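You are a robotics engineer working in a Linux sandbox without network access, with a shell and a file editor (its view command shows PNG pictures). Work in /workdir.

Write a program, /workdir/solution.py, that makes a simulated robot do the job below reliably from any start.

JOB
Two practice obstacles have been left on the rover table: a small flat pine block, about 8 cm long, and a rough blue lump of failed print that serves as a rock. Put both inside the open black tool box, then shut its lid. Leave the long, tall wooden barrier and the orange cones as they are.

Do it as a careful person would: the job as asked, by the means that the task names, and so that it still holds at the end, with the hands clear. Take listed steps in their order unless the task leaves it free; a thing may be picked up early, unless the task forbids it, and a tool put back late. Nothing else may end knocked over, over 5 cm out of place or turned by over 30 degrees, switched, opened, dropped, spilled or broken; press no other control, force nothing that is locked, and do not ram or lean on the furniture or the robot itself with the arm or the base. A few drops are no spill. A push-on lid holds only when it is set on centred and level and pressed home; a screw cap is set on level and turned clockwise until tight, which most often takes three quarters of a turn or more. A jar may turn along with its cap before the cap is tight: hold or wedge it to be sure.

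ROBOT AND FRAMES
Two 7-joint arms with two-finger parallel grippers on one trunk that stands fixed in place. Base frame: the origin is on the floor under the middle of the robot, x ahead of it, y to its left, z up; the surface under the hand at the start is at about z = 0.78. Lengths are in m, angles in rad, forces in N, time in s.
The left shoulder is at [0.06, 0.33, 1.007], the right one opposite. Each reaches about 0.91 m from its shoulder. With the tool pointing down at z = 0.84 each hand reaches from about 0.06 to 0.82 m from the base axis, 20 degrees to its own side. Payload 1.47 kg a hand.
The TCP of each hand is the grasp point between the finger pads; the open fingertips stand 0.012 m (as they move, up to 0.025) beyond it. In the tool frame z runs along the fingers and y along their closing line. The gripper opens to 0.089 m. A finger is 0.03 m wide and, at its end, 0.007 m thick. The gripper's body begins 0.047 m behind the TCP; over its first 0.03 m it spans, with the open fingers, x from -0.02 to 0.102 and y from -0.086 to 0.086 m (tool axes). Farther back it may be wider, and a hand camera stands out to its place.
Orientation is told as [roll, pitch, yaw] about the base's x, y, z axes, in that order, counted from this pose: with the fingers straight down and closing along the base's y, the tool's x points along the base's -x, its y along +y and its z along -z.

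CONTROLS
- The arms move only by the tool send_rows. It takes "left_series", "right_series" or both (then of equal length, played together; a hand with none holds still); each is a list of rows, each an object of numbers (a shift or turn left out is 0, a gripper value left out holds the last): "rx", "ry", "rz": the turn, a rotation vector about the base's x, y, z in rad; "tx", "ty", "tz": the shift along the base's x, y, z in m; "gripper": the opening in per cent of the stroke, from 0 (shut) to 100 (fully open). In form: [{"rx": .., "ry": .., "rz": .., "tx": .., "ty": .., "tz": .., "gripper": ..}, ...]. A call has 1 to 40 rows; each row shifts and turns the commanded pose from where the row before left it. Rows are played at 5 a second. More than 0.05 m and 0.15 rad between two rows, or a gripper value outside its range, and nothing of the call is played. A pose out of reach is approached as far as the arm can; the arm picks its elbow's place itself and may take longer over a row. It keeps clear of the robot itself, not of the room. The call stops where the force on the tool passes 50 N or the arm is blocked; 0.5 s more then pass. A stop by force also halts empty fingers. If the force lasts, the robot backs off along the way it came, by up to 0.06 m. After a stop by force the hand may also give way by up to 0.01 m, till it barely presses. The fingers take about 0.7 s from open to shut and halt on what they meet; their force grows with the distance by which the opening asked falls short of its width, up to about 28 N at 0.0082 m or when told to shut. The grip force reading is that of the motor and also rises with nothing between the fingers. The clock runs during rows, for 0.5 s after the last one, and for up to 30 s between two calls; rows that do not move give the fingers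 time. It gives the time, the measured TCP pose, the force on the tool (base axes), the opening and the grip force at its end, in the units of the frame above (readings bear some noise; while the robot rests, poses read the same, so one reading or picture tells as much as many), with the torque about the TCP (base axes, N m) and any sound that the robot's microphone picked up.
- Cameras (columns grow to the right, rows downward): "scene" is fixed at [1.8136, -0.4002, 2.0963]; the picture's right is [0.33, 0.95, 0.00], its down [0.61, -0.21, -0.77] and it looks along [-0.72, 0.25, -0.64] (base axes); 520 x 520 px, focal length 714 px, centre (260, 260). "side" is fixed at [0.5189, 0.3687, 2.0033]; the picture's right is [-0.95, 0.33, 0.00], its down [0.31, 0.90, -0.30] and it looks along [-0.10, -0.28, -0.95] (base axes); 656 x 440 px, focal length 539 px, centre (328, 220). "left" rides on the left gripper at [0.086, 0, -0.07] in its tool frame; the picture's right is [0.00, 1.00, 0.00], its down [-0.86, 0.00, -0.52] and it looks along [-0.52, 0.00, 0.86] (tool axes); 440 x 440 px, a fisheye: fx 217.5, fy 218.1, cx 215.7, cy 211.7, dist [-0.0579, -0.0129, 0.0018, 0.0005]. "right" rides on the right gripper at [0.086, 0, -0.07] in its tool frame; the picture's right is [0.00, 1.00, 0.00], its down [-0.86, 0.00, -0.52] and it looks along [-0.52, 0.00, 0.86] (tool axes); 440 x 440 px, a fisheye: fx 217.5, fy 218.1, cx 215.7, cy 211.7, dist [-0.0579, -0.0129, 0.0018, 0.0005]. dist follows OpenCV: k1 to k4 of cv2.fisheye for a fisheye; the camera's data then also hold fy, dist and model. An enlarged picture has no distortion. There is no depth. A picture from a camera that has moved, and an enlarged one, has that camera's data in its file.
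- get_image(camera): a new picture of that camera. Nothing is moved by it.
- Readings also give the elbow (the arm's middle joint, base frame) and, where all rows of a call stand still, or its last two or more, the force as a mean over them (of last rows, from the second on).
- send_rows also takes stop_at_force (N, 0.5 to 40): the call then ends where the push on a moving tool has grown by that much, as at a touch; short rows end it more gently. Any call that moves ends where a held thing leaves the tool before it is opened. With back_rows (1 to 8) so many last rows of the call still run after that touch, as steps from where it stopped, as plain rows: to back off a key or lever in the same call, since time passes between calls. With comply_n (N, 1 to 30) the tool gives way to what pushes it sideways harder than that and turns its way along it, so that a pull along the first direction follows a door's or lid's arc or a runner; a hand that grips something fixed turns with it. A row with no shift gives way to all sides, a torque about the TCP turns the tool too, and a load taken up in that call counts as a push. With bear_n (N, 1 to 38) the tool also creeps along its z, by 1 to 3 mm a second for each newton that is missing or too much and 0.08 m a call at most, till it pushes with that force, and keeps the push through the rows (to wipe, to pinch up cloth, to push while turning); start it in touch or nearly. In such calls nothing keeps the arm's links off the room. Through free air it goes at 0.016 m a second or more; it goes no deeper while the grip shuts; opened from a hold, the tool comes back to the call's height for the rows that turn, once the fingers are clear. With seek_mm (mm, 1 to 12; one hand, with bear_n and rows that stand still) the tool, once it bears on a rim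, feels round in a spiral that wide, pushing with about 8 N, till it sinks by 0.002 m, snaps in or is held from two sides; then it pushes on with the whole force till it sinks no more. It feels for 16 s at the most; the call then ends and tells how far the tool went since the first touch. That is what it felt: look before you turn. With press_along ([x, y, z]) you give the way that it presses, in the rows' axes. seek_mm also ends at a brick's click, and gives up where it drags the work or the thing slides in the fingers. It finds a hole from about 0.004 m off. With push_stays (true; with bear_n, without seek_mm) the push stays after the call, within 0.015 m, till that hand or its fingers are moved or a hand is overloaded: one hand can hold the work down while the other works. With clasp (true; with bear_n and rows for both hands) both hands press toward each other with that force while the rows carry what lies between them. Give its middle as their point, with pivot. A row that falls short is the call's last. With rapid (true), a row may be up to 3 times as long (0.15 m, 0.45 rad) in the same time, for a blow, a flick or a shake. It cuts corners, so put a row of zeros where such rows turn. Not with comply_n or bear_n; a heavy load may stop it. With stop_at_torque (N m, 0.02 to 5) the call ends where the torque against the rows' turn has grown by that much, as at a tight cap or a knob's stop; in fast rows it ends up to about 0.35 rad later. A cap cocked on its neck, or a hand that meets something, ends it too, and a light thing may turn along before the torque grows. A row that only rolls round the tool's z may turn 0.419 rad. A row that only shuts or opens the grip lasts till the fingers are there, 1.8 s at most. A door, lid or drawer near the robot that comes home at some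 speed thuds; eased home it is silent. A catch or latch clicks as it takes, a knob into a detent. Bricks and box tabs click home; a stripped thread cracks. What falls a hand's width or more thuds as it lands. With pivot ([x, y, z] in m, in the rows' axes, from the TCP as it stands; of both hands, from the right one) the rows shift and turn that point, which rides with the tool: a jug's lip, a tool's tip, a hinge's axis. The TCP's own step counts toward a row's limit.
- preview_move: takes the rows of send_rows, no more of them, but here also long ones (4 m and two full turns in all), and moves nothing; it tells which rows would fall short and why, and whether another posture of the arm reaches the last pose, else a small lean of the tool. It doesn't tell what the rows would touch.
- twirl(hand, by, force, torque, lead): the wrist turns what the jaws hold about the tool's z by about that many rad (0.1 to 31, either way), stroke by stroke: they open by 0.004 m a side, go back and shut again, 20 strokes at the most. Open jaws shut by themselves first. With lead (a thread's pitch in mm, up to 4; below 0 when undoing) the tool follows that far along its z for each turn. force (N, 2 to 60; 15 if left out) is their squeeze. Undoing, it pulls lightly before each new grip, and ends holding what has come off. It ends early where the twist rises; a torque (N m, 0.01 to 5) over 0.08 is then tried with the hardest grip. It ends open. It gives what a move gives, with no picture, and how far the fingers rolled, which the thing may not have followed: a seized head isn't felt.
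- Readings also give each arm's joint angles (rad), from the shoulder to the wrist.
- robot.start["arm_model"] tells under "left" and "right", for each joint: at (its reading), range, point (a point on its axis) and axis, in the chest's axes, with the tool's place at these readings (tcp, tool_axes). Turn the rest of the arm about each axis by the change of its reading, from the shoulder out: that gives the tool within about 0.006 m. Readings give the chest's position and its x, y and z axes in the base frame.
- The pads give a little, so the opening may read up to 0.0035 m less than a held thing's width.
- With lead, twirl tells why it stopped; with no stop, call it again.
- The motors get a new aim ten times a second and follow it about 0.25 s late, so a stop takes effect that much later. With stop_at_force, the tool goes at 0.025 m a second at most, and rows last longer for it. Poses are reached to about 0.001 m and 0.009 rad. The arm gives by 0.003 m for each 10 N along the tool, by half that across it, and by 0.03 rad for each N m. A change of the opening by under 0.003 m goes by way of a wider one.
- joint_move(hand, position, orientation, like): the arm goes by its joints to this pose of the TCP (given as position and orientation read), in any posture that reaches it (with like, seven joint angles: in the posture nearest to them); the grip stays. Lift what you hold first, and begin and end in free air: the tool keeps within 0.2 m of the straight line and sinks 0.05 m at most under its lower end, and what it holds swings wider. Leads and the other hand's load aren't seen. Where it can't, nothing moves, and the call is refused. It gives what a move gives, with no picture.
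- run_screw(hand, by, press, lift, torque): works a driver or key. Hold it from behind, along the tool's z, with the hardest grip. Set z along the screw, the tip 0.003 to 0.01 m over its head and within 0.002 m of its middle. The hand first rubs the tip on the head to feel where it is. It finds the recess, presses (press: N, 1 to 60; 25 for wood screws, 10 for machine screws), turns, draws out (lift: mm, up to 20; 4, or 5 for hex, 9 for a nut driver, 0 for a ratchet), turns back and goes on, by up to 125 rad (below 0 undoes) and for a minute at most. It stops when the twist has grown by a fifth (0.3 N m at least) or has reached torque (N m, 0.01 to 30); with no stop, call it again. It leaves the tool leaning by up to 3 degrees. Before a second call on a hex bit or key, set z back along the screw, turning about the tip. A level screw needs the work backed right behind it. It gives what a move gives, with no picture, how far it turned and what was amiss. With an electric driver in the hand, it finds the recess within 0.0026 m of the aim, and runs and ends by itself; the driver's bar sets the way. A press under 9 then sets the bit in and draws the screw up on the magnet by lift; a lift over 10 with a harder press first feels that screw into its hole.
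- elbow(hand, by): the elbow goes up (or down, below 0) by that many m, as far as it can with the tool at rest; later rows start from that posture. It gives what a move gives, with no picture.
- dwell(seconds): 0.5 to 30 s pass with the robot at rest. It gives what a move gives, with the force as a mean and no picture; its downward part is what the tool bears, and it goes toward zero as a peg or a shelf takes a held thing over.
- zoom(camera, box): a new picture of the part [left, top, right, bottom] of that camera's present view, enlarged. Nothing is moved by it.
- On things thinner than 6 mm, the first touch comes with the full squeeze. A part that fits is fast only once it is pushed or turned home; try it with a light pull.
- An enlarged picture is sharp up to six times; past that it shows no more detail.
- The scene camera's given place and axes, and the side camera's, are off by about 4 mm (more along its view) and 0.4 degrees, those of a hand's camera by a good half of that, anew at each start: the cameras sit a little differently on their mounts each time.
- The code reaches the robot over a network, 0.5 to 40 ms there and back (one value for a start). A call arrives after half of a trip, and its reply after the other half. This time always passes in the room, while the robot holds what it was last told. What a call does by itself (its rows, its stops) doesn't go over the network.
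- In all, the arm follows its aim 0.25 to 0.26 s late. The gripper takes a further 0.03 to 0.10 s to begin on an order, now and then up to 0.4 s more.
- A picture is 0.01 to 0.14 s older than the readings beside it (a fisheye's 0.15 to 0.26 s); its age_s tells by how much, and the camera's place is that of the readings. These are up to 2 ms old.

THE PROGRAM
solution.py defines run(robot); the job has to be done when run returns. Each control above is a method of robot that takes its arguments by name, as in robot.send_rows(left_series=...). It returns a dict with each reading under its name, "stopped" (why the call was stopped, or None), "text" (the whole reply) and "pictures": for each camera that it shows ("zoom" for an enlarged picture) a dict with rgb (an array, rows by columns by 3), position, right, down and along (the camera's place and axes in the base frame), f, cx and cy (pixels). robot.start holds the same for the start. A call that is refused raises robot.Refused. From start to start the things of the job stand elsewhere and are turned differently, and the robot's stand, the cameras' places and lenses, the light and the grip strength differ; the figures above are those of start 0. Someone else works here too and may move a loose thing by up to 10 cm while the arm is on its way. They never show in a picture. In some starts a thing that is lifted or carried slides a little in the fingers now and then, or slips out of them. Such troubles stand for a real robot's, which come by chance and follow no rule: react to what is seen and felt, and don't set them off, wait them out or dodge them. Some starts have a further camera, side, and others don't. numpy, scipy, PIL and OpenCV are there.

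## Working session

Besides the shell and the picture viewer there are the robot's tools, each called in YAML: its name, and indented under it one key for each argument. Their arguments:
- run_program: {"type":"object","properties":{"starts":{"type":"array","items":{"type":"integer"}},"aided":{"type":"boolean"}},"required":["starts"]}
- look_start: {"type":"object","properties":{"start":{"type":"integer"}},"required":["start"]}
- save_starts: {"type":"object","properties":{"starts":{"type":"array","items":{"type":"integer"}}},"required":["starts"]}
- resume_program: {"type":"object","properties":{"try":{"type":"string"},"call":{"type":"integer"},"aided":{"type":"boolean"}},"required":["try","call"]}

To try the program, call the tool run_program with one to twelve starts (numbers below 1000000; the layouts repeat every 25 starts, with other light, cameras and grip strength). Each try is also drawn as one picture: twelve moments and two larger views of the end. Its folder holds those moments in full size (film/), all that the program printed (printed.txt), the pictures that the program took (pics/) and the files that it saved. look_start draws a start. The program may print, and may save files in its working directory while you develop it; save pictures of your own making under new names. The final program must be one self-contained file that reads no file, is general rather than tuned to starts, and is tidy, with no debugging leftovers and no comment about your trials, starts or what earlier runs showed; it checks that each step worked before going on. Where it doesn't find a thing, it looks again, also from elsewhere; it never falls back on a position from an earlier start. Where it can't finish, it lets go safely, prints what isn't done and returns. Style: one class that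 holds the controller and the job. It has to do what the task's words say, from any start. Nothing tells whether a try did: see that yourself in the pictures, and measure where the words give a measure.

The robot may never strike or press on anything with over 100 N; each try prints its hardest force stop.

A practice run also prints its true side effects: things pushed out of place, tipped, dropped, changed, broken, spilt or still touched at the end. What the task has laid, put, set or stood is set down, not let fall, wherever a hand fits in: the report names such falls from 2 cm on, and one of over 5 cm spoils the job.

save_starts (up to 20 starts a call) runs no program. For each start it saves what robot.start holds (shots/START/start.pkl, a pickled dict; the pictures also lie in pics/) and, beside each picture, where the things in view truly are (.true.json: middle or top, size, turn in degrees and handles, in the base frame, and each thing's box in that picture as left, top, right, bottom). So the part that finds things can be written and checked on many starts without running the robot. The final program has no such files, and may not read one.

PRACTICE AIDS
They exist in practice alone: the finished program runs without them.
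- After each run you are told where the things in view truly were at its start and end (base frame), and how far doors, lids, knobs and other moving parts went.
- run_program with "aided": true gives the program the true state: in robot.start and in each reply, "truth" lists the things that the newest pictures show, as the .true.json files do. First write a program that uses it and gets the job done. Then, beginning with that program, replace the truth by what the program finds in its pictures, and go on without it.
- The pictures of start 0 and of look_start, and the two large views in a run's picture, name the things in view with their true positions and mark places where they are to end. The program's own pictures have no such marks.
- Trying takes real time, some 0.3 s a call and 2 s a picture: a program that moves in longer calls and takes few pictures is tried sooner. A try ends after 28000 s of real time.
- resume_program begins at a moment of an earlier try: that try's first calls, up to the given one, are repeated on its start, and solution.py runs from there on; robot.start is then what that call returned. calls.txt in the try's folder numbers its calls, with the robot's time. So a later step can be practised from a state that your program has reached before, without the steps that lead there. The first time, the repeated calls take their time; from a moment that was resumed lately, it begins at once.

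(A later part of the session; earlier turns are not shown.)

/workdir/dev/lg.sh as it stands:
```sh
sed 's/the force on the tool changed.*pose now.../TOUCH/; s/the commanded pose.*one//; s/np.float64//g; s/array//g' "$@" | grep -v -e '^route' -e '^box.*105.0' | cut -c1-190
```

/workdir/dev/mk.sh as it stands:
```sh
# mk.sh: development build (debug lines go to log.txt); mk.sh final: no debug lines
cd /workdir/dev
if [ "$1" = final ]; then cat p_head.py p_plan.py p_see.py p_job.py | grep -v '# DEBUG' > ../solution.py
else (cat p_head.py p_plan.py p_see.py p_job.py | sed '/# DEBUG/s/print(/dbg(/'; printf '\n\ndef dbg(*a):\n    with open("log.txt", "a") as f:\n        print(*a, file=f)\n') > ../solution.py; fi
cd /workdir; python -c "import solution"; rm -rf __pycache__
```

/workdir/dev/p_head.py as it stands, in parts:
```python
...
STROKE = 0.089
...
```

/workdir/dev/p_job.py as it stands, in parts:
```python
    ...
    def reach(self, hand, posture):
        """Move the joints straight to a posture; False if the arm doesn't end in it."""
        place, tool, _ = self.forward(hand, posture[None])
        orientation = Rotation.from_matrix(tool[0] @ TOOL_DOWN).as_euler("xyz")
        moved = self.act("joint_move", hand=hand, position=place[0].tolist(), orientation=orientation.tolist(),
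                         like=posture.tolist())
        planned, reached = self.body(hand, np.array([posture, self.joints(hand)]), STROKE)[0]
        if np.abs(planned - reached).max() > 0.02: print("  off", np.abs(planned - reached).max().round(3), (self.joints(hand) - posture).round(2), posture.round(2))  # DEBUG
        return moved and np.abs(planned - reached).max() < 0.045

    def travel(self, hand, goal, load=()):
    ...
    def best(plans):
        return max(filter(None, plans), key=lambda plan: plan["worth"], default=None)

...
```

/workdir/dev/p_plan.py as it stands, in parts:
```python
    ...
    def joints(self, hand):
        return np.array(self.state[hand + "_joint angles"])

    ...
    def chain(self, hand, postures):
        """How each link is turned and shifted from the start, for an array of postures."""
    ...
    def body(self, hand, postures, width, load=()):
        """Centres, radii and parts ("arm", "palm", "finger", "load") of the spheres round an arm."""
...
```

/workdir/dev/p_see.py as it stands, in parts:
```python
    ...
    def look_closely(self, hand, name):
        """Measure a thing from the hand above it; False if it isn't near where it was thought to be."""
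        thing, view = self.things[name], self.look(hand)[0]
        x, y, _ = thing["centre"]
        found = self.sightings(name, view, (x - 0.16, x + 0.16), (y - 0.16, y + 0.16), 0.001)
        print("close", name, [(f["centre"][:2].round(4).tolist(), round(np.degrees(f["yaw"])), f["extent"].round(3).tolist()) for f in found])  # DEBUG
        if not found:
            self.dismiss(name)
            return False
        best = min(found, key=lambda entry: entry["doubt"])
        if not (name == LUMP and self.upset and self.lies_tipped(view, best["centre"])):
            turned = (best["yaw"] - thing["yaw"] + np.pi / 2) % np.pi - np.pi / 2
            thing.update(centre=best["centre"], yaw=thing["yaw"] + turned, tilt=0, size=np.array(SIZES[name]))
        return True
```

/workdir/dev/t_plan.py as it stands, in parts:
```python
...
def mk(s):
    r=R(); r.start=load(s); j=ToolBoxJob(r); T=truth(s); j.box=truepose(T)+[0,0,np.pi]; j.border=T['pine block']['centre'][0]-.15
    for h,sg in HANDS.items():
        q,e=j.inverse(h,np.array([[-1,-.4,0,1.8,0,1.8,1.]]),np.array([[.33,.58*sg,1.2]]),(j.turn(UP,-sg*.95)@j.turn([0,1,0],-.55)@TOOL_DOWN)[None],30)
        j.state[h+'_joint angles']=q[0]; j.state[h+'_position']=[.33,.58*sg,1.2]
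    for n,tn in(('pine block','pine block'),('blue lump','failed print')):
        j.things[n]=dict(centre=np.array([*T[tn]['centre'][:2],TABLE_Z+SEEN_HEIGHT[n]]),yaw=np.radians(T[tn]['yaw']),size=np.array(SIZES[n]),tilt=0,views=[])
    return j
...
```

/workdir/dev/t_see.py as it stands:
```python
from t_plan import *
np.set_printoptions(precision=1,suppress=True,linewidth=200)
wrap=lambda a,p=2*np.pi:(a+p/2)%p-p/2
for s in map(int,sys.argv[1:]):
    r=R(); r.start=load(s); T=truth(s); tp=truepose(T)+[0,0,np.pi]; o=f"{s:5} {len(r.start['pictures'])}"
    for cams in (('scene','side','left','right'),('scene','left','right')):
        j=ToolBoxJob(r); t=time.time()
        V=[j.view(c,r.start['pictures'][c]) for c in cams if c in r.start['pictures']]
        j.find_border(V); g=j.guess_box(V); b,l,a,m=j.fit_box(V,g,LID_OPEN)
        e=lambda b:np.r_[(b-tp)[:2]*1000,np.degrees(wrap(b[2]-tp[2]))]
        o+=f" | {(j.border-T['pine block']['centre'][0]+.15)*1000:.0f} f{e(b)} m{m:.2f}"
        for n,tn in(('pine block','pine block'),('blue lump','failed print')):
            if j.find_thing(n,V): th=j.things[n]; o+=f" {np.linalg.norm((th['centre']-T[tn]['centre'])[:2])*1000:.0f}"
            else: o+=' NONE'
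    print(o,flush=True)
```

```bash
cd /workdir/runs; for s in 1 3 5 13 14 18; do echo "== $s"; grep -e '^  off' -e Refused 023_start$s/log.txt 023_start$s/printed.txt | cut -c1-200; done; sh ../dev/lg.sh 023_start14/log.txt | sed -n '1,200p' | grep -v -e '^[0-9]* 0.01' | tail -90
```

```text
== 1
023_start1/log.txt:  off 0.021 [-0.08  0.08  0.    0.01  0.05 -0.05 -0.07] [ 1.35 -1.1  -0.86  2.19 -0.61  1.85  1.16]
023_start1/log.txt:  off 0.03 [-0.37 -0.    0.37  0.   -0.01 -0.    0.01] [-0.02  0.03  0.04  1.41  0.15  1.7   0.34]
023_start1/log.txt:  off 0.025 [ 0.29 -0.   -0.29  0.    0.   -0.    0.  ] [-0.33  0.01 -0.01  1.67  0.24  1.59  0.38]
023_start1/log.txt:  off 0.022 [-0.26 -0.01  0.26  0.01 -0.   -0.01  0.  ] [ 0.03  0.02 -0.05  1.75  0.13  1.8   0.37]
== 3
023_start3/log.txt:  off 0.026 [ 0.32 -0.   -0.31  0.   -0.01 -0.01  0.01] [ 0.12 -0.03  0.29  1.85  0.82  1.69  0.85]
== 5
023_start5/log.txt:  off 0.021 [ 0.24 -0.   -0.25  0.    0.01  0.   -0.  ] [-0.18  0.01 -0.28  1.65  0.32  1.62  1.04]
023_start5/log.txt:  off 0.021 [-0.25 -0.    0.24  0.    0.01  0.   -0.  ] [-0.14 -0.02 -0.14  1.54  0.48  1.48  1.24]
023_start5/log.txt:  off 0.022 [-0.08  0.05  0.05  0.    0.04 -0.07 -0.04] [ 2.22 -0.93 -0.7   2.62 -1.08  1.66 -1.04]
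023_start5/log.txt:  off 0.021 [-0.08  0.04  0.05  0.01  0.03 -0.06 -0.03] [ 2.07 -0.99 -0.61  2.7  -1.07  1.58 -1.18]
023_start5/log.txt:  off 0.02 [-0.06  0.07  0.    0.    0.04 -0.07 -0.03] [ 2.13 -1.22 -0.91  2.47 -1.1   1.67 -1.51]
023_start5/log.txt:  off 0.025 [-0.06  0.09 -0.    0.01  0.04 -0.07 -0.06] [ 1.89 -1.2  -1.    2.28 -0.85  1.95  0.26]
023_start5/log.txt:  off 0.024 [-0.08  0.08  0.01  0.01  0.03 -0.07 -0.07] [ 1.86 -1.3  -0.9   2.4  -0.78  2.04  0.38]
023_start5/log.txt:  off 0.026 [-0.07  0.09  0.    0.01  0.03 -0.07 -0.07] [ 1.88 -1.32 -0.89  2.41 -0.77  2.07  0.38]
023_start5/log.txt:  off 0.023 [ 0.29  0.   -0.29 -0.   -0.   -0.    0.  ] [-0.51 -0.02 -0.23  1.61  0.53  1.7   1.54]
== 13
023_start13/log.txt:  off 0.022 [-0.08  0.08 -0.    0.02  0.04 -0.06 -0.07] [ 1.72 -1.14 -0.88  2.13 -0.65  2.06  0.66]
023_start13/log.txt:  off 0.119 [ 0.41 -0.43 -0.06 -0.02 -0.29  0.3   0.11] [ 1.72 -0.84 -0.97  2.25 -0.54  1.74  0.4 ]
023_start13/log.txt:  off 0.021 [-0.07  0.08 -0.    0.01  0.04 -0.06 -0.07] [ 1.81 -1.17 -0.86  2.18 -0.73  1.99  0.46]
023_start13/log.txt:  off 0.023 [-0.07  0.08 -0.    0.01  0.04 -0.08 -0.05] [ 2.15 -1.4  -0.85  2.47 -0.97  1.95 -0.63]
023_start13/log.txt:  off 0.024 [-0.07  0.08 -0.01  0.01  0.04 -0.08 -0.05] [ 2.2  -1.36 -0.92  2.37 -0.95  1.97 -0.15]
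023_start13/log.txt:  off 0.02 [-0.06  0.08  0.01  0.01  0.05 -0.06 -0.05] [ 1.88 -0.94 -1.03  2.25 -0.73  1.7   0.18]
023_start13/log.txt:  off 0.025 [-0.32 -0.    0.31  0.01  0.01 -0.01 -0.01] [-0.19 -0.03 -0.18  1.66 -0.32  1.74  1.04]
023_start13/log.txt:  off 0.034 [-0.41  0.    0.42 -0.   -0.    0.    0.  ] [ 0.    0.01 -0.19  1.67 -0.52  1.7   1.  ]
== 14
023_start14/log.txt:  off 0.021 [-0.07  0.08  0.01  0.01  0.05 -0.05 -0.07] [ 1.32 -1.05 -0.88  2.17 -0.58  1.82  1.11]
023_start14/log.txt:  off 0.02 [-0.08  0.07  0.01  0.01  0.05 -0.05 -0.06] [ 1.34 -1.08 -0.87  2.18 -0.6   1.84  1.14]
023_start14/log.txt:  off 0.022 [-0.08  0.08  0.    0.01  0.05 -0.06 -0.07] [ 1.39 -1.17 -0.84  2.21 -0.7   1.86  1.21]
023_start14/log.txt:  off 0.026 [-0.07  0.09 -0.01  0.01  0.05 -0.08 -0.06] [ 1.86 -1.37 -0.98  2.33 -0.94  1.85  1.2 ]
023_start14/log.txt:  off 0.021 [-0.09  0.07  0.01  0.01  0.05 -0.06 -0.06] [ 1.31 -1.09 -0.83  2.23 -0.65  1.8   1.14]
023_start14/log.txt:  off 0.025 [-0.06  0.09 -0.    0.01  0.05 -0.07 -0.06] [ 1.79 -1.19 -1.    2.35 -0.87  1.7   0.9 ]
023_start14/log.txt:  off 0.021 [ 0.25  0.   -0.25 -0.   -0.    0.    0.  ] [-0.27  0.    0.18  1.57  0.36  1.85 -0.46]
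023_start14/log.txt:  off 0.026 [ 0.32 -0.   -0.3   0.   -0.01 -0.01  0.02] [-0.45 -0.04  0.12  1.58  0.39  1.86 -0.04]
023_start14/log.txt:  off 0.023 [-0.27 -0.    0.27  0.01  0.01 -0.01 -0.01] [ 0.27 -0.02 -0.22  1.92 -0.31  1.12  0.68]
023_start14/log.txt:  off 0.022 [-0.05  0.07 -0.    0.    0.04 -0.08 -0.01] [ 1.38 -1.42 -1.04  2.6  -1.52  1.37 -2.14]
== 18
023_start18/log.txt:  off 0.024 [ 0.28 -0.   -0.28  0.   -0.01 -0.01  0.01] [-0.2  -0.01 -0.38  1.52  0.61  1.69  1.14]
023_start18/log.txt:  off 0.022 [ 0.28  0.   -0.29  0.    0.01  0.   -0.01] [0.22 0.04 0.05 1.41 0.08 1.53 0.77]
023_start18/log.txt:  off 0.039 [ 0.46 -0.   -0.44 -0.   -0.02 -0.    0.01] [-0.19 -0.03  0.01  1.48  0.22  1.66  0.92]
023_start18/log.txt:  off 0.021 [ 0.07  0.05 -0.05  0.01 -0.06 -0.03  0.06] [-0.28 -1.09  0.73  2.75  0.53  1.22 -2.55]
023_start18/log.txt:  off 0.029 [-0.46 -0.    0.45  0.    0.01 -0.   -0.01] [ 1.05 -0.03 -0.28  1.64 -0.14  1.77 -0.55]
023_start18/log.txt:  off 0.045 [-0.62 -0.    0.62  0.    0.   -0.   -0.01] [ 1.36  0.   -0.3   1.64 -0.23  1.74 -0.82]
blue lump left grasp 0.043 [ 0.26 -0.   -0.    0.  ] None
close blue lump [([0.5933, 0.3357], -83, [0.042, 0.026])]
lump 1 0.59 0.85 [0.597 0.343 0.799] [-0.94 -0.2  -0.28]
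blue lump turn ('left', (0.025), ([-0.97, -0.6 ,  0.07, -0.01]), (1.05))
  off 0.023 [-0.27 -0.    0.27  0.01  0.01 -0.01 -0.01] [ 0.27 -0.02 -0.22  1.92 -0.31  1.12  0.68]
close blue lump [([0.6074, 0.3447], 6, [0.036, 0.039])]
lump 2 0.37 0.8 [0.597 0.341 0.796] [-0.95 -0.03 -0.32]
  adjust 0.0195 room 0.0252 0.0252 miss [0.]
close blue lump [([0.6217, 0.3373], 7, [0.061, 0.048])]
lump 3 0.38 0.79 [0.597 0.341 0.796] [-0.89 -0.05 -0.46]
  adjust 0.0091 room 0.0252 0.0252 miss [1.]
lifted 436.8 0.0697 [-0.4, -0.1, -0.3]
blue lump turn ('left', (0.026), ([-0.96, -0.59,  0.08, -0.  ]), (1.05))
close blue lump [([0.6089, 0.3427], 0, [0.035, 0.038])]
lump 4 0.42 0.78 [0.596 0.341 0.798] [-0.86 -0.13 -0.49]
  adjust 0.0095 room 0.0256 0.0256 miss [0.]
close blue lump [([0.6208, 0.3476], 5, [0.062, 0.048])]
lump 4 0.65 0.81 [0.599 0.341 0.796] [-0.89 -0.07 -0.45]
  adjust 0.0121 room 0.0256 0.0256 miss [1.]
lifted 458.1 0.076 [0.5, -0.3, 0.3]
blue lump turn ('left', (0.026), ([-0.63, -0.59,  0.04,  0.07]), (1.05))
  off 0.022 [-0.05  0.07 -0.    0.    0.04 -0.08 -0.01] [ 1.38 -1.42 -1.04  2.6  -1.52  1.37 -2.14]
close blue lump [([0.6095, 0.3404], 0, [0.035, 0.038])]
lump 4 0.65 0.81 [0.599 0.341 0.796] [-0.86 -0.11 -0.49]
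  adjust 0.0079 room 0.0259 0.0259 miss [0.]
close blue lump [([0.6201, 0.3463], 0, [0.062, 0.046])]
lump 4 0.66 0.81 [0.599 0.341 0.796] [-0.87 -0.08 -0.48]
  adjust 0.0078 room 0.0259 0.0259 miss [0.]
at grasp [0.0007 0.0006 0.0009]
width 0.0358 [-0.4, 0.0, -0.6]
lifted 489.3 0.0358 [0.5, -0.8, 0.0]
set ((0.012), ([ 0.39,  0.29, -1.01,  0.01, -0.02, -0.06,  0.02]))
  adjust 0.0 room 0.0117 0.0117 miss [0.]
  ! 517.1 send_rows stopped in row 16 (left hand): TOUCHNone 0.0358 0.089
at floor [-0.0008  0.0001 -0.0015] [-0.7, -0.3, 0.1] 0.0358
close blue lump [([0.3914, 0.2928], 55, [0.036, 0.03])]
lump 1 0.97 0.86 [0.392 0.292 0.8  ] [-0.36 -0.49 -0.79]
blue lump left grasp 0.044 [ 0.27 -0.02 -0.   -0.  ] None
blue lump right grasp 0.044 [ 0.31  0.05 -0.   -0.01] 0.006
blue lump left grasp 0.044 [-0.37 -0.03 -0.01 -0.  ] None
blue lump right grasp 0.044 [-0.55 -0.03 -0.06 -0.1 ] 0.009
blue lump left grasp 0.044 [ 0.21 -0.02 -0.01 -0.  ] None
blue lump right grasp 0.044 [-0.37 -0.08 -0.01 -0.01] 0.012
blue lump left grasp 0.044 [-0.59  0.02 -0.    0.  ] None
blue lump right grasp 0.044 [ 0.4   0.04 -0.   -0.02] 0.006
blue lump left grasp 0.044 [-0.98 -0.03 -0.    0.  ] None
blue lump right grasp 0.044 [-0.68 -0.03 -0.05 -0.11] 0.014
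close blue lump [([0.3926, 0.2946], 54, [0.037, 0.03])]
lump 2 0.91 0.8 [0.395 0.29  0.797] [-0.6   0.6  -0.53]
  adjust 0.0018 room 0.0436 0.0436 miss [0.]
close blue lump [([0.39, 0.2961], -36, [0.035, 0.038])]
  adjust 0.0696 room 0.0436 0.0172 miss [0.1674]
lifted 577.9 0.0759 [-0.4, 0.6, -0.1]
blue lump right grasp 0.044 [ 0.93 -0.04 -0.06 -0.11] 0.008
blue lump right grasp 0.044 [ 0.58  0.05 -0.01 -0.01] 0.006
blue lump right grasp 0.044 [ 0.85 -0.05 -0.07 -0.11] 0.012
blue lump right grasp 0.044 [-0.92  0.05 -0.06 -0.11] 0.009
blue lump right grasp 0.044 [ 0.58  0.05 -0.01 -0.02] 0.007
close blue lump [([0.3923, 0.2949], 54, [0.037, 0.03])]
  adjust 0.0697 room 0.0441 0.0167 miss [0.1638]
blue lump right grasp 0.044 [-0.99  0.05 -0.01 -0.02] 0.006
blue lump right grasp 0.044 [ 0.53 -0.04 -0.06 -0.11] 0.01
blue lump right grasp 0.044 [ 0.64 -0.07 -0.02 -0.02] 0.009
blue lump right grasp 0.044 [-0.08  0.05 -0.01 -0.01] 0.008
blue lump right grasp 0.044 [-0.76  0.03 -0.06 -0.12] 0.007
close blue lump [([0.3926, 0.295], 54, [0.037, 0.03])]
  adjust 0.0003 room 0.0437 0.0437 miss [0.]
close blue lump [([0.3907, 0.2952], 54, [0.038, 0.033])]
  adjust 0.0018 room 0.0437 0.0437 miss [0.]
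at grasp [ 0.0004  0.0004 -0.0019]
width 0.036 [0.3, 0.2, 0.9]
lifted 636.1 0.036 [0.4, -0.7, 0.4]
set ((0.007), ([ 0.12, -0.02, -0.73,  0.03,  0.05,  0.31, -0.08]))
  adjust 0.001 room 0.0072 0.0072 miss [0.]
  ! 666.5 send_rows stopped in row 14 (right hand): TOUCHone 0.0888 0.036
at floor [-0.0011 -0.0026  0.004 ] [0.0, 0.1, 0.6] 0.036
close blue lump [([0.7199, -0.1272], -62, [0.039, 0.033])]
find pine block [('scene', [0.752, -0.136], 0.12), ('scene', [0.678, 0.617], 0.55), ('scene', [0.434, 0.698], 0.62), ('side', [0.766, -0.125], 0.14)]
find blue lump [('scene', [0.703, -0.151], 0.09), ('side', [0.722, -0.136], 0.05)]
lid right 0.028 [ 0.04 -0.24  0.28 -0.11  0.15]
  adjust 0.0004 room 0.0284 0.0284 miss [0.0001]
at handle [ 0.0011 -0.0006 -0.0001] [-0.4, 0.1, -1.0]
handle 0.0224 [-0.1, -0.8, 1.8] [0.07, 0.02, 0.03]
2 0.0221 [-1.4, 2.3, 1.3] [-0.11, 0.17, 0.26]
6 0.0221 [-0.5, 1.9, -1.1] [0.12, 0.31, 0.28]
10 0.0225 [-0.7, 2.8, -0.8] [0.23, 0.48, 0.17]
  ! 727.8 send_rows  click 0.0888 0.0225
14 0.0225 [-0.6, -1.5, -3.8] [0.14, 0.34, 0.04]
box [ 0.7798 -0.0231  4.3678] 0.8 [0.84, 0.32, 0.32]
box [ 0.7812 -0.0246  4.3671] -0.4 [0.76, 0.33, 0.76]
```

```bash
cd /workdir/dev; grep -n -B3 -A4 'off 0.119' ../runs/023_start13/log.txt | cut -c1-200; cat > t_off.py <<'E'
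from t_plan import *
import glob,re
j=mk(13)
rows=[]
for f in sorted(glob.glob('../runs/02[0-3]*/log.txt')+glob.glob('../runs/017*/log.txt')):
    hand=None
    for l in open(f):
        if l.startswith('route'): hand=l.split()[2]
        if l.startswith('  off'):
            a=[np.array(x.split(),float) for x in re.findall(r'\[([^\]]*)\]',l)]
            if abs(a[0][1])<0.03: continue
            q=np.array([a[1],a[1]+a[0]]); tu,sh=j.chain(hand,q); P=np.einsum('nkij,kj->nki',tu,j.arms[hand]['points'])+sh
            rows.append(f"{f[8:20]:12} {hand[0]} {l.split()[1]:5} q{a[1]} elbow {P[0,3]} -> {P[1,3]} wrist {P[0,5]}")
print('\n'.join(rows[-45:])); print(j.arms['left']['limits'].T)
E
python t_off.py
```

```text
88-set (np.float64(0.024), array([-0.02, -0.01, -2.7 , -0.02, -0.1 ,  0.48,  0.15]))
89-route 299.7 right 4 [-0.09  1.1   1.2   0.81 -0.66  1.42  2.14]
90-  ! 301.9 joint_move stopped (right hand): the held thing left the tool; the commanded pose is now the measured one thud 0.0889 0.0
91:  off 0.119 [ 0.41 -0.43 -0.06 -0.02 -0.29  0.3   0.11] [ 1.72 -0.84 -0.97  2.25 -0.54  1.74  0.4 ]
92-route 302.7 right 1 [-1.01 -0.18 -0.08  1.62  0.51  1.92  1.23]
93-box [0.7062 0.0582 4.3535] 105.0 [0.42, 0.81, 0.81]
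94-find blue lump [('scene', [0.319, -0.205], 0.26), ('right', [0.322, -0.197], 0.01), ('left', [0.325, -0.202], 0.09), ('side', [0.315, -0.198], 0.01)]
95-blue lump left grasp 0.044 [-0.3  0.  -0.  -0. ] None
017_start29/ r 0.028 q[ 2.   -1.37 -0.99  2.32 -0.92  1.85  1.34] elbow [ 0.22 -0.57  1.09] -> [ 0.2  -0.57  1.12] wrist [ 0.36 -0.27  1.22]
017_start29/ r 0.02  q[ 1.76 -1.14 -0.88  2.33 -0.76  1.68  0.81] elbow [ 0.15 -0.57  1.16] -> [ 0.13 -0.57  1.18] wrist [ 0.33 -0.29  1.26]
017_start31/ r 0.119 q[0.73 0.17 0.   1.12 0.12 1.21 1.82] elbow [ 0.14 -0.26  1.29] -> [ 0.15 -0.23  1.27] wrist [ 0.36 -0.06  1.46]
017_start34/ l 0.021 q[ 1.49 -1.36 -0.89  2.41 -0.93  1.96 -0.19] elbow [0.08 0.61 1.1 ] -> [0.06 0.61 1.12] wrist [0.32 0.39 1.23]
017_start43/ r 0.021 q[ 1.95 -1.32 -1.02  2.29 -0.84  1.85 -0.56] elbow [ 0.2  -0.57  1.11] -> [ 0.19 -0.57  1.13] wrist [ 0.37 -0.29  1.22]
017_start43/ r 0.023 q[ 2.   -1.33 -1.02  2.28 -0.84  1.86 -0.07] elbow [ 0.22 -0.56  1.1 ] -> [ 0.2  -0.56  1.12] wrist [ 0.37 -0.27  1.22]
017_start43/ r 0.022 q[ 1.94 -0.93 -1.05  2.11 -0.53  1.79  0.96] elbow [ 0.18 -0.52  1.2 ] -> [ 0.16 -0.51  1.22] wrist [ 0.38 -0.24  1.27]
020_start1/l r 0.021 q[ 1.72 -1.16 -0.83  2.23 -0.68  2.03  0.42] elbow [ 0.14 -0.58  1.16] -> [ 0.12 -0.57  1.17] wrist [ 0.34 -0.32  1.29]
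020_start1/l r 0.02  q[ 1.71 -0.88 -0.67  2.05 -0.78  1.94  0.07] elbow [ 0.12 -0.52  1.23] -> [ 0.1  -0.52  1.24] wrist [ 0.3  -0.26  1.37]
020_start2/l l 0.021 q[-0.84 -0.99  0.92  2.4   0.57  1.68 -0.74] elbow [-0.06  0.13  1.19] -> [-0.06  0.15  1.21] wrist [0.29 0.18 1.23]
020_start9/l l 0.024 q[ 0.75 -1.18 -0.74  2.3  -0.6   1.83  2.04] elbow [-0.1   0.53  1.15] -> [-0.11  0.51  1.17] wrist [0.22 0.52 1.3 ]
020_start9/l l 0.022 q[ 1.18 -1.43 -0.89  2.47 -0.87  1.81  2.24] elbow [-0.01  0.61  1.08] -> [0.01 0.62 1.06] wrist [0.28 0.47 1.22]
020_start9/l l 0.023 q[ 0.94 -1.16 -0.6   2.35 -0.84  1.75  2.28] elbow [-0.06  0.55  1.16] -> [-0.08  0.53  1.18] wrist [0.23 0.43 1.32]
021_start101 l 0.024 q[ 1.63 -1.36 -0.96  2.31 -0.97  1.94  0.19] elbow [0.12 0.61 1.1 ] -> [0.1  0.6  1.12] wrist [0.36 0.39 1.23]
021_start101 l 0.023 q[ 1.48 -1.24 -1.    2.32 -0.87  1.78  0.82] elbow [0.08 0.6  1.13] -> [0.07 0.59 1.15] wrist [0.35 0.4  1.23]
021_start12/ l 0.02  q[ 0.85 -1.14 -0.81  2.17 -0.63  1.86  1.48] elbow [-0.08  0.54  1.16] -> [-0.08  0.53  1.18] wrist [0.24 0.54 1.31]
021_start12/ l 0.026 q[ 1.3  -1.38 -0.99  2.31 -0.91  1.85  1.54] elbow [0.03 0.61 1.09] -> [0.01 0.6  1.12] wrist [0.33 0.49 1.22]
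021_start12/ l 0.02  q[ 1.15 -1.18 -1.04  2.3  -0.77  1.69  0.58] elbow [-0.    0.59  1.14] -> [-0.01  0.57  1.16] wrist [0.33 0.5  1.22]
021_start12/ l 0.02  q[ 1.31 -1.38 -0.93  2.4  -0.95  1.85 -0.13] elbow [0.03 0.61 1.09] -> [0.02 0.6  1.11] wrist [0.31 0.45 1.22]
021_start12/ l 0.021 q[ 1.32 -1.3  -0.96  2.36 -0.92  1.82  0.16] elbow [0.03 0.61 1.11] -> [0.02 0.6  1.14] wrist [0.33 0.45 1.23]
021_start12/ l 0.022 q[ 1.38 -1.3  -0.99  2.31 -0.92  1.86  0.5 ] elbow [0.05 0.61 1.11] -> [0.04 0.6  1.13] wrist [0.34 0.45 1.23]
021_start12/ r 0.022 q[ 1.17 -0.89 -0.85  2.26 -0.6   1.59  2.34] elbow [ 0.02 -0.54  1.22] -> [ 0.   -0.52  1.23] wrist [ 0.33 -0.39  1.28]
021_start6/l r 0.02  q[ 1.78 -1.18 -0.86  2.22 -0.78  1.98  0.16] elbow [ 0.15 -0.57  1.15] -> [ 0.13 -0.57  1.17] wrist [ 0.34 -0.31  1.29]
021_start6/l r 0.025 q[ 2.23 -1.34 -0.98  2.32 -0.99  1.99 -0.02] elbow [ 0.26 -0.52  1.1 ] -> [ 0.25 -0.53  1.13] wrist [ 0.34 -0.2   1.23]
023_start1/l r 0.021 q[ 1.35 -1.1  -0.86  2.19 -0.61  1.85  1.16] elbow [ 0.04 -0.58  1.17] -> [ 0.03 -0.56  1.19] wrist [ 0.33 -0.42  1.3 ]
023_start13/ r 0.022 q[ 1.72 -1.14 -0.88  2.13 -0.65  2.06  0.66] elbow [ 0.14 -0.57  1.16] -> [ 0.12 -0.57  1.18] wrist [ 0.36 -0.34  1.3 ]
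023_start13/ r 0.119 q[ 1.72 -0.84 -0.97  2.25 -0.54  1.74  0.4 ] elbow [ 0.13 -0.52  1.22] -> [ 0.24 -0.54  1.12] wrist [ 0.35 -0.25  1.25]
023_start13/ r 0.021 q[ 1.81 -1.17 -0.86  2.18 -0.73  1.99  0.46] elbow [ 0.16 -0.57  1.15] -> [ 0.14 -0.56  1.17] wrist [ 0.35 -0.31  1.3 ]
023_start13/ r 0.023 q[ 2.15 -1.4  -0.85  2.47 -0.97  1.95 -0.63] elbow [ 0.25 -0.55  1.09] -> [ 0.23 -0.55  1.11] wrist [ 0.28 -0.23  1.23]
023_start13/ r 0.024 q[ 2.2  -1.36 -0.92  2.37 -0.95  1.97 -0.15] elbow [ 0.26 -0.53  1.1 ] -> [ 0.24 -0.54  1.12] wrist [ 0.32 -0.21  1.23]
023_start13/ r 0.02  q[ 1.88 -0.94 -1.03  2.25 -0.73  1.7   0.18] elbow [ 0.17 -0.53  1.2 ] -> [ 0.15 -0.52  1.22] wrist [ 0.36 -0.23  1.24]
023_start14/ r 0.021 q[ 1.32 -1.05 -0.88  2.17 -0.58  1.82  1.11] elbow [ 0.04 -0.57  1.18] -> [ 0.03 -0.55  1.2 ] wrist [ 0.34 -0.42  1.3 ]
023_start14/ r 0.02  q[ 1.34 -1.08 -0.87  2.18 -0.6   1.84  1.14] elbow [ 0.04 -0.58  1.17] -> [ 0.03 -0.56  1.19] wrist [ 0.33 -0.42  1.3 ]
023_start14/ r 0.022 q[ 1.39 -1.17 -0.84  2.21 -0.7   1.86  1.21] elbow [ 0.05 -0.59  1.15] -> [ 0.03 -0.58  1.17] wrist [ 0.33 -0.42  1.3 ]
023_start14/ r 0.026 q[ 1.86 -1.37 -0.98  2.33 -0.94  1.85  1.2 ] elbow [ 0.18 -0.59  1.09] -> [ 0.16 -0.59  1.12] wrist [ 0.36 -0.32  1.22]
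023_start14/ r 0.021 q[ 1.31 -1.09 -0.83  2.23 -0.65  1.8   1.14] elbow [ 0.03 -0.58  1.17] -> [ 0.02 -0.56  1.19] wrist [ 0.32 -0.41  1.3 ]
023_start14/ r 0.025 q[ 1.79 -1.19 -1.    2.35 -0.87  1.7   0.9 ] elbow [ 0.16 -0.58  1.14] -> [ 0.14 -0.57  1.17] wrist [ 0.35 -0.29  1.22]
023_start14/ l 0.022 q[ 1.38 -1.42 -1.04  2.6  -1.52  1.37 -2.14] elbow [0.05 0.62 1.08] -> [0.04 0.61 1.1 ] wrist [0.31 0.39 1.16]
023_start18/ l 0.021 q[-0.28 -1.09  0.73  2.75  0.53  1.22 -2.55] elbow [-0.16  0.23  1.18] -> [-0.16  0.25  1.19] wrist [0.19 0.19 1.18]
023_start5/l r 0.022 q[ 2.22 -0.93 -0.7   2.62 -1.08  1.66 -1.04] elbow [ 0.21 -0.48  1.21] -> [ 0.19 -0.48  1.23] wrist [ 0.15 -0.13  1.21]
023_start5/l r 0.021 q[ 2.07 -0.99 -0.61  2.7  -1.07  1.58 -1.18] elbow [ 0.19 -0.51  1.2 ] -> [ 0.17 -0.51  1.21] wrist [ 0.14 -0.16  1.2 ]
023_start5/l r 0.02  q[ 2.13 -1.22 -0.91  2.47 -1.1   1.67 -1.51] elbow [ 0.23 -0.53  1.14] -> [ 0.22 -0.53  1.16] wrist [ 0.28 -0.19  1.22]
023_start5/l r 0.025 q[ 1.89 -1.2  -1.    2.28 -0.85  1.95  0.26] elbow [ 0.18 -0.57  1.14] -> [ 0.17 -0.56  1.16] wrist [ 0.37 -0.28  1.24]
023_start5/l r 0.024 q[ 1.86 -1.3  -0.9   2.4  -0.78  2.04  0.38] elbow [ 0.18 -0.58  1.12] -> [ 0.15 -0.58  1.14] wrist [ 0.33 -0.29  1.24]
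023_start5/l r 0.026 q[ 1.88 -1.32 -0.89  2.41 -0.77  2.07  0.38] elbow [ 0.18 -0.58  1.11] -> [ 0.16 -0.58  1.14] wrist [ 0.32 -0.28  1.24]
[[-2.97 -1.94 -2.97  0.42 -2.97 -0.3  -2.97]
 [ 2.97  1.98  2.97  2.8   2.97  2.95  2.97]]
```

```bash
cd /workdir/dev; python - <<'E'
def sub(f,a,b):
    s=open(f).read(); assert s.count(a)==1,(f,a,s.count(a)); open(f,'w').write(s.replace(a,b))
sub('p_job.py','''        planned, reached = self.body(hand, np.array([posture, self.joints(hand)]), STROKE)[0]
        if np.abs(planned - reached).max() > 0.02: print("  off", np.abs(planned - reached).max().round(3), (self.joints(hand) - posture).round(2), posture.round(2))  # DEBUG
        return moved and np.abs(planned - reached).max() < 0.045
''','''        (planned, reached), _, _, links = self.body(hand, np.array([posture, self.joints(hand)]), STROKE)
        if moved and np.abs(planned - reached)[links >= 2].max() > 0.027: print("  off", np.abs(planned - reached).max().round(3), (self.joints(hand) - posture).round(2), posture.round(2))  # DEBUG
        return moved and np.abs(planned - reached)[links >= 2].max() < 0.04
''')
sub('p_see.py','''            turned = (best["yaw"] - thing["yaw"] + np.pi / 2) % np.pi - np.pi / 2
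''','''            period = np.pi if best["extent"][0] > 1.15 * best["extent"][1] else np.pi / 2
            turned = (best["yaw"] - thing["yaw"] + period / 2) % period - period / 2
''')
E
sh mk.sh; export OMP_NUM_THREADS=1 OPENBLAS_NUM_THREADS=1; ls ../shots | tr '\n' ' '; (python t_see.py 0 1 2 3 4 5 6 7 8 9 1000 2001 3002 4003 5004 6005 7006 8007 9008 10009 > /tmp/a.txt 2>&1 & python t_see.py 10 11 12 13 14 15 16 17 18 19 11010 12011 13012 14013 15014 16015 17016 18017 19018 20019 > /tmp/b.txt 2>&1; wait); cat /tmp/a.txt /tmp/b.txt
```

```text
0 1 10 1000 10009 11 11010 12 12011 13 13012 14 14013 15 15014 16 16015 17 17016 18 18017 19 19018 2 2001 20019 3 3002 4 4003 5 5004 6 6005 7 7006 8 8007 9 9008     0 4 | -4 f[ 1.9 -0.3 -0.3] m0.71 4 1 | -1 f[ 2.1 -0.  -0.3] m0.71 4 1
    1 4 | -2 f[-0.8  1.3 -0. ] m0.85 3 1 | -2 f[-0.3  1.8 -0.1] m0.83 3 1
    2 4 | -4 f[ 1.3 -1.5 -0.1] m0.84 2 3 | -1 f[ 1.3 -1.8 -0.3] m0.80 2 3
    3 4 | -2 f[-0.1 -0.7 -0.3] m0.85 3 3 | -2 f[-0.7 -1.2 -0.5] m0.81 3 3
    4 4 | -2 f[ 1.8  0.4 -0.1] m0.78 3 2 | -2 f[1.4 0.9 0. ] m0.79 3 2
    5 4 | -2 f[-0.4  0.8  0.2] m0.72 3 4 | -2 f[-0.4  1.2  0.3] m0.70 3 4
    6 4 | -0 f[-1.7 -2.1  0.3] m0.73 1 6 | 1 f[-2.2 -2.3  0.3] m0.68 3 6
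    7 4 | -0 f[ 2.4  0.3 -0.3] m0.81 4 3 | -2 f[ 2.3  0.1 -0.4] m0.78 4 3
    8 4 | 2 f[ 1.7 -4.5 -0.4] m0.82 5 5 | 2 f[ 1.2 -4.5 -0.3] m0.77 5 5
    9 4 | -2 f[ 0.8  0.2 -0.1] m0.81 2 5 | -2 f[ 0.9  0.4 -0. ] m0.79 2 5
 1000 4 | -1 f[ 1.2 -1.5  0.2] m0.74 4 1 | -1 f[ 1.5 -1.8  0.4] m0.76 4 1
 2001 4 | -0 f[ 2.8 -0.3  0. ] m0.79 3 3 | 1 f[ 3.2 -0.4  0. ] m0.77 4 4
 3002 4 | -2 f[-0.4 -3.9  0.2] m0.79 2 2 | -1 f[ 0.  -4.1  0.2] m0.75 1 2
 4003 4 | -2 f[ 0.1  0.7 -0.1] m0.83 4 4 | -2 f[ 0.1  0.8 -0.2] m0.80 4 4
 5004 4 | -0 f[ 2.4 -2.5 -0. ] m0.81 4 0 | 1 f[ 2.9 -2.4  0.1] m0.80 3 1
 6005 4 | 1 f[0.5 1.1 0.2] m0.74 3 0 | 1 f[0.3 1.1 0.3] m0.75 3 0
 7006 4 | -2 f[-2.3 -0.3  0.1] m0.70 4 6 | -5 f[-2.9 -0.4  0. ] m0.64 4 6
 8007 4 | -0 f[ 1.4 -1.3  0.1] m0.77 3 3 | 1 f[ 1.7 -1.   0.3] m0.73 1 3
 9008 4 | -2 f[-2.2 -3.5 -0.3] m0.84 5 2 | -4 f[-2.6 -3.7 -0.1] m0.77 5 4
10009 4 | -6 f[-2.3 -0.4 -0. ] m0.81 2 7 | -8 f[-2.3 -0.3 -0. ] m0.81 0 8
   10 4 | -0 f[0.7 1.6 0.2] m0.76 1 3 | -2 f[1.3 0.3 0.2] m0.75 1 2
   11 4 | -7 f[2.9 0.2 0.3] m0.86 7 3 | -2 f[3.5 0.4 0.2] m0.86 7 3
   12 4 | -2 f[ 0.3 -3.9 -0. ] m0.81 4 5 | -1 f[ 0.6 -4.4 -0.1] m0.84 5 5
   13 4 | -2 f[ 0.1  0.7 -0.1] m0.77 0 4 | -2 f[ 0.8  0.3 -0.1] m0.76 0 4
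   14 4 | -0 f[ 1.5 -1.7 -0.3] m0.90 1 1 | -2 f[ 1.  -1.6 -0.4] m0.88 2 1
   15 4 | -4 f[-0.2 -0.4 -0.2] m0.74 1 2 | -4 f[-0.1 -0.3 -0.3] m0.74 1 2
   16 4 | -3 f[0.1 1.6 0.1] m0.74 2 2 | -2 f[0.4 1.5 0.3] m0.76 3 4
   17 4 | -2 f[-3.8  0.9  0.1] m0.77 6 6 | -5 f[-3.3  1.   0.2] m0.78 6 6
   18 4 | -5 f[-4.4 -1.8 -0.2] m0.70 5 6 | -8 f[-5.1 -2.4 -0.2] m0.66 5 6
   19 4 | -2 f[ 1.8 -3.2  0.1] m0.75 4 2 | -4 f[ 1.9 -3.4  0. ] m0.74 4 4
11010 4 | -5 f[-2.5 -1.8  0.1] m0.75 4 0 | -5 f[-2.3 -1.5  0.1] m0.74 4 0
12011 4 | 1 f[1.1 2.6 0.5] m0.81 9 6 | 5 f[1.3 2.8 0.3] m0.82 9 6
13012 4 | -1 f[-0.6 -0.7  0.1] m0.75 1 4 | -4 f[-0.5 -0.4  0.2] m0.73 1 4
14013 4 | -5 f[ 1.4  0.1 -0.1] m0.85 2 1 | -2 f[ 1.6  0.1 -0.1] m0.81 2 1
15014 4 | -0 f[ 2.2  1.1 -0.2] m0.87 1 2 | 1 f[ 2.   1.1 -0.1] m0.84 1 2
16015 4 | 1 f[ 0.5 -0.8 -0. ] m0.81 5 3 | 2 f[ 1.3 -1.1 -0. ] m0.76 7 3
17016 4 | -0 f[ 2.3 -0.5 -0.1] m0.79 3 1 | 1 f[ 2.4 -0.5 -0.1] m0.83 4 1
18017 4 | -3 f[ 0.7 -0.7 -0. ] m0.78 2 1 | -5 f[ 0.5 -0.5 -0. ] m0.78 4 3
19018 4 | -3 f[-2.   1.3 -0.2] m0.74 1 5 | -5 f[-2.8  0.8 -0.2] m0.69 1 4
20019 4 | -2 f[-2.8 -1.1  0. ] m0.76 1 1 | -4 f[-2.8 -1.1 -0. ] m0.74 1 1
```

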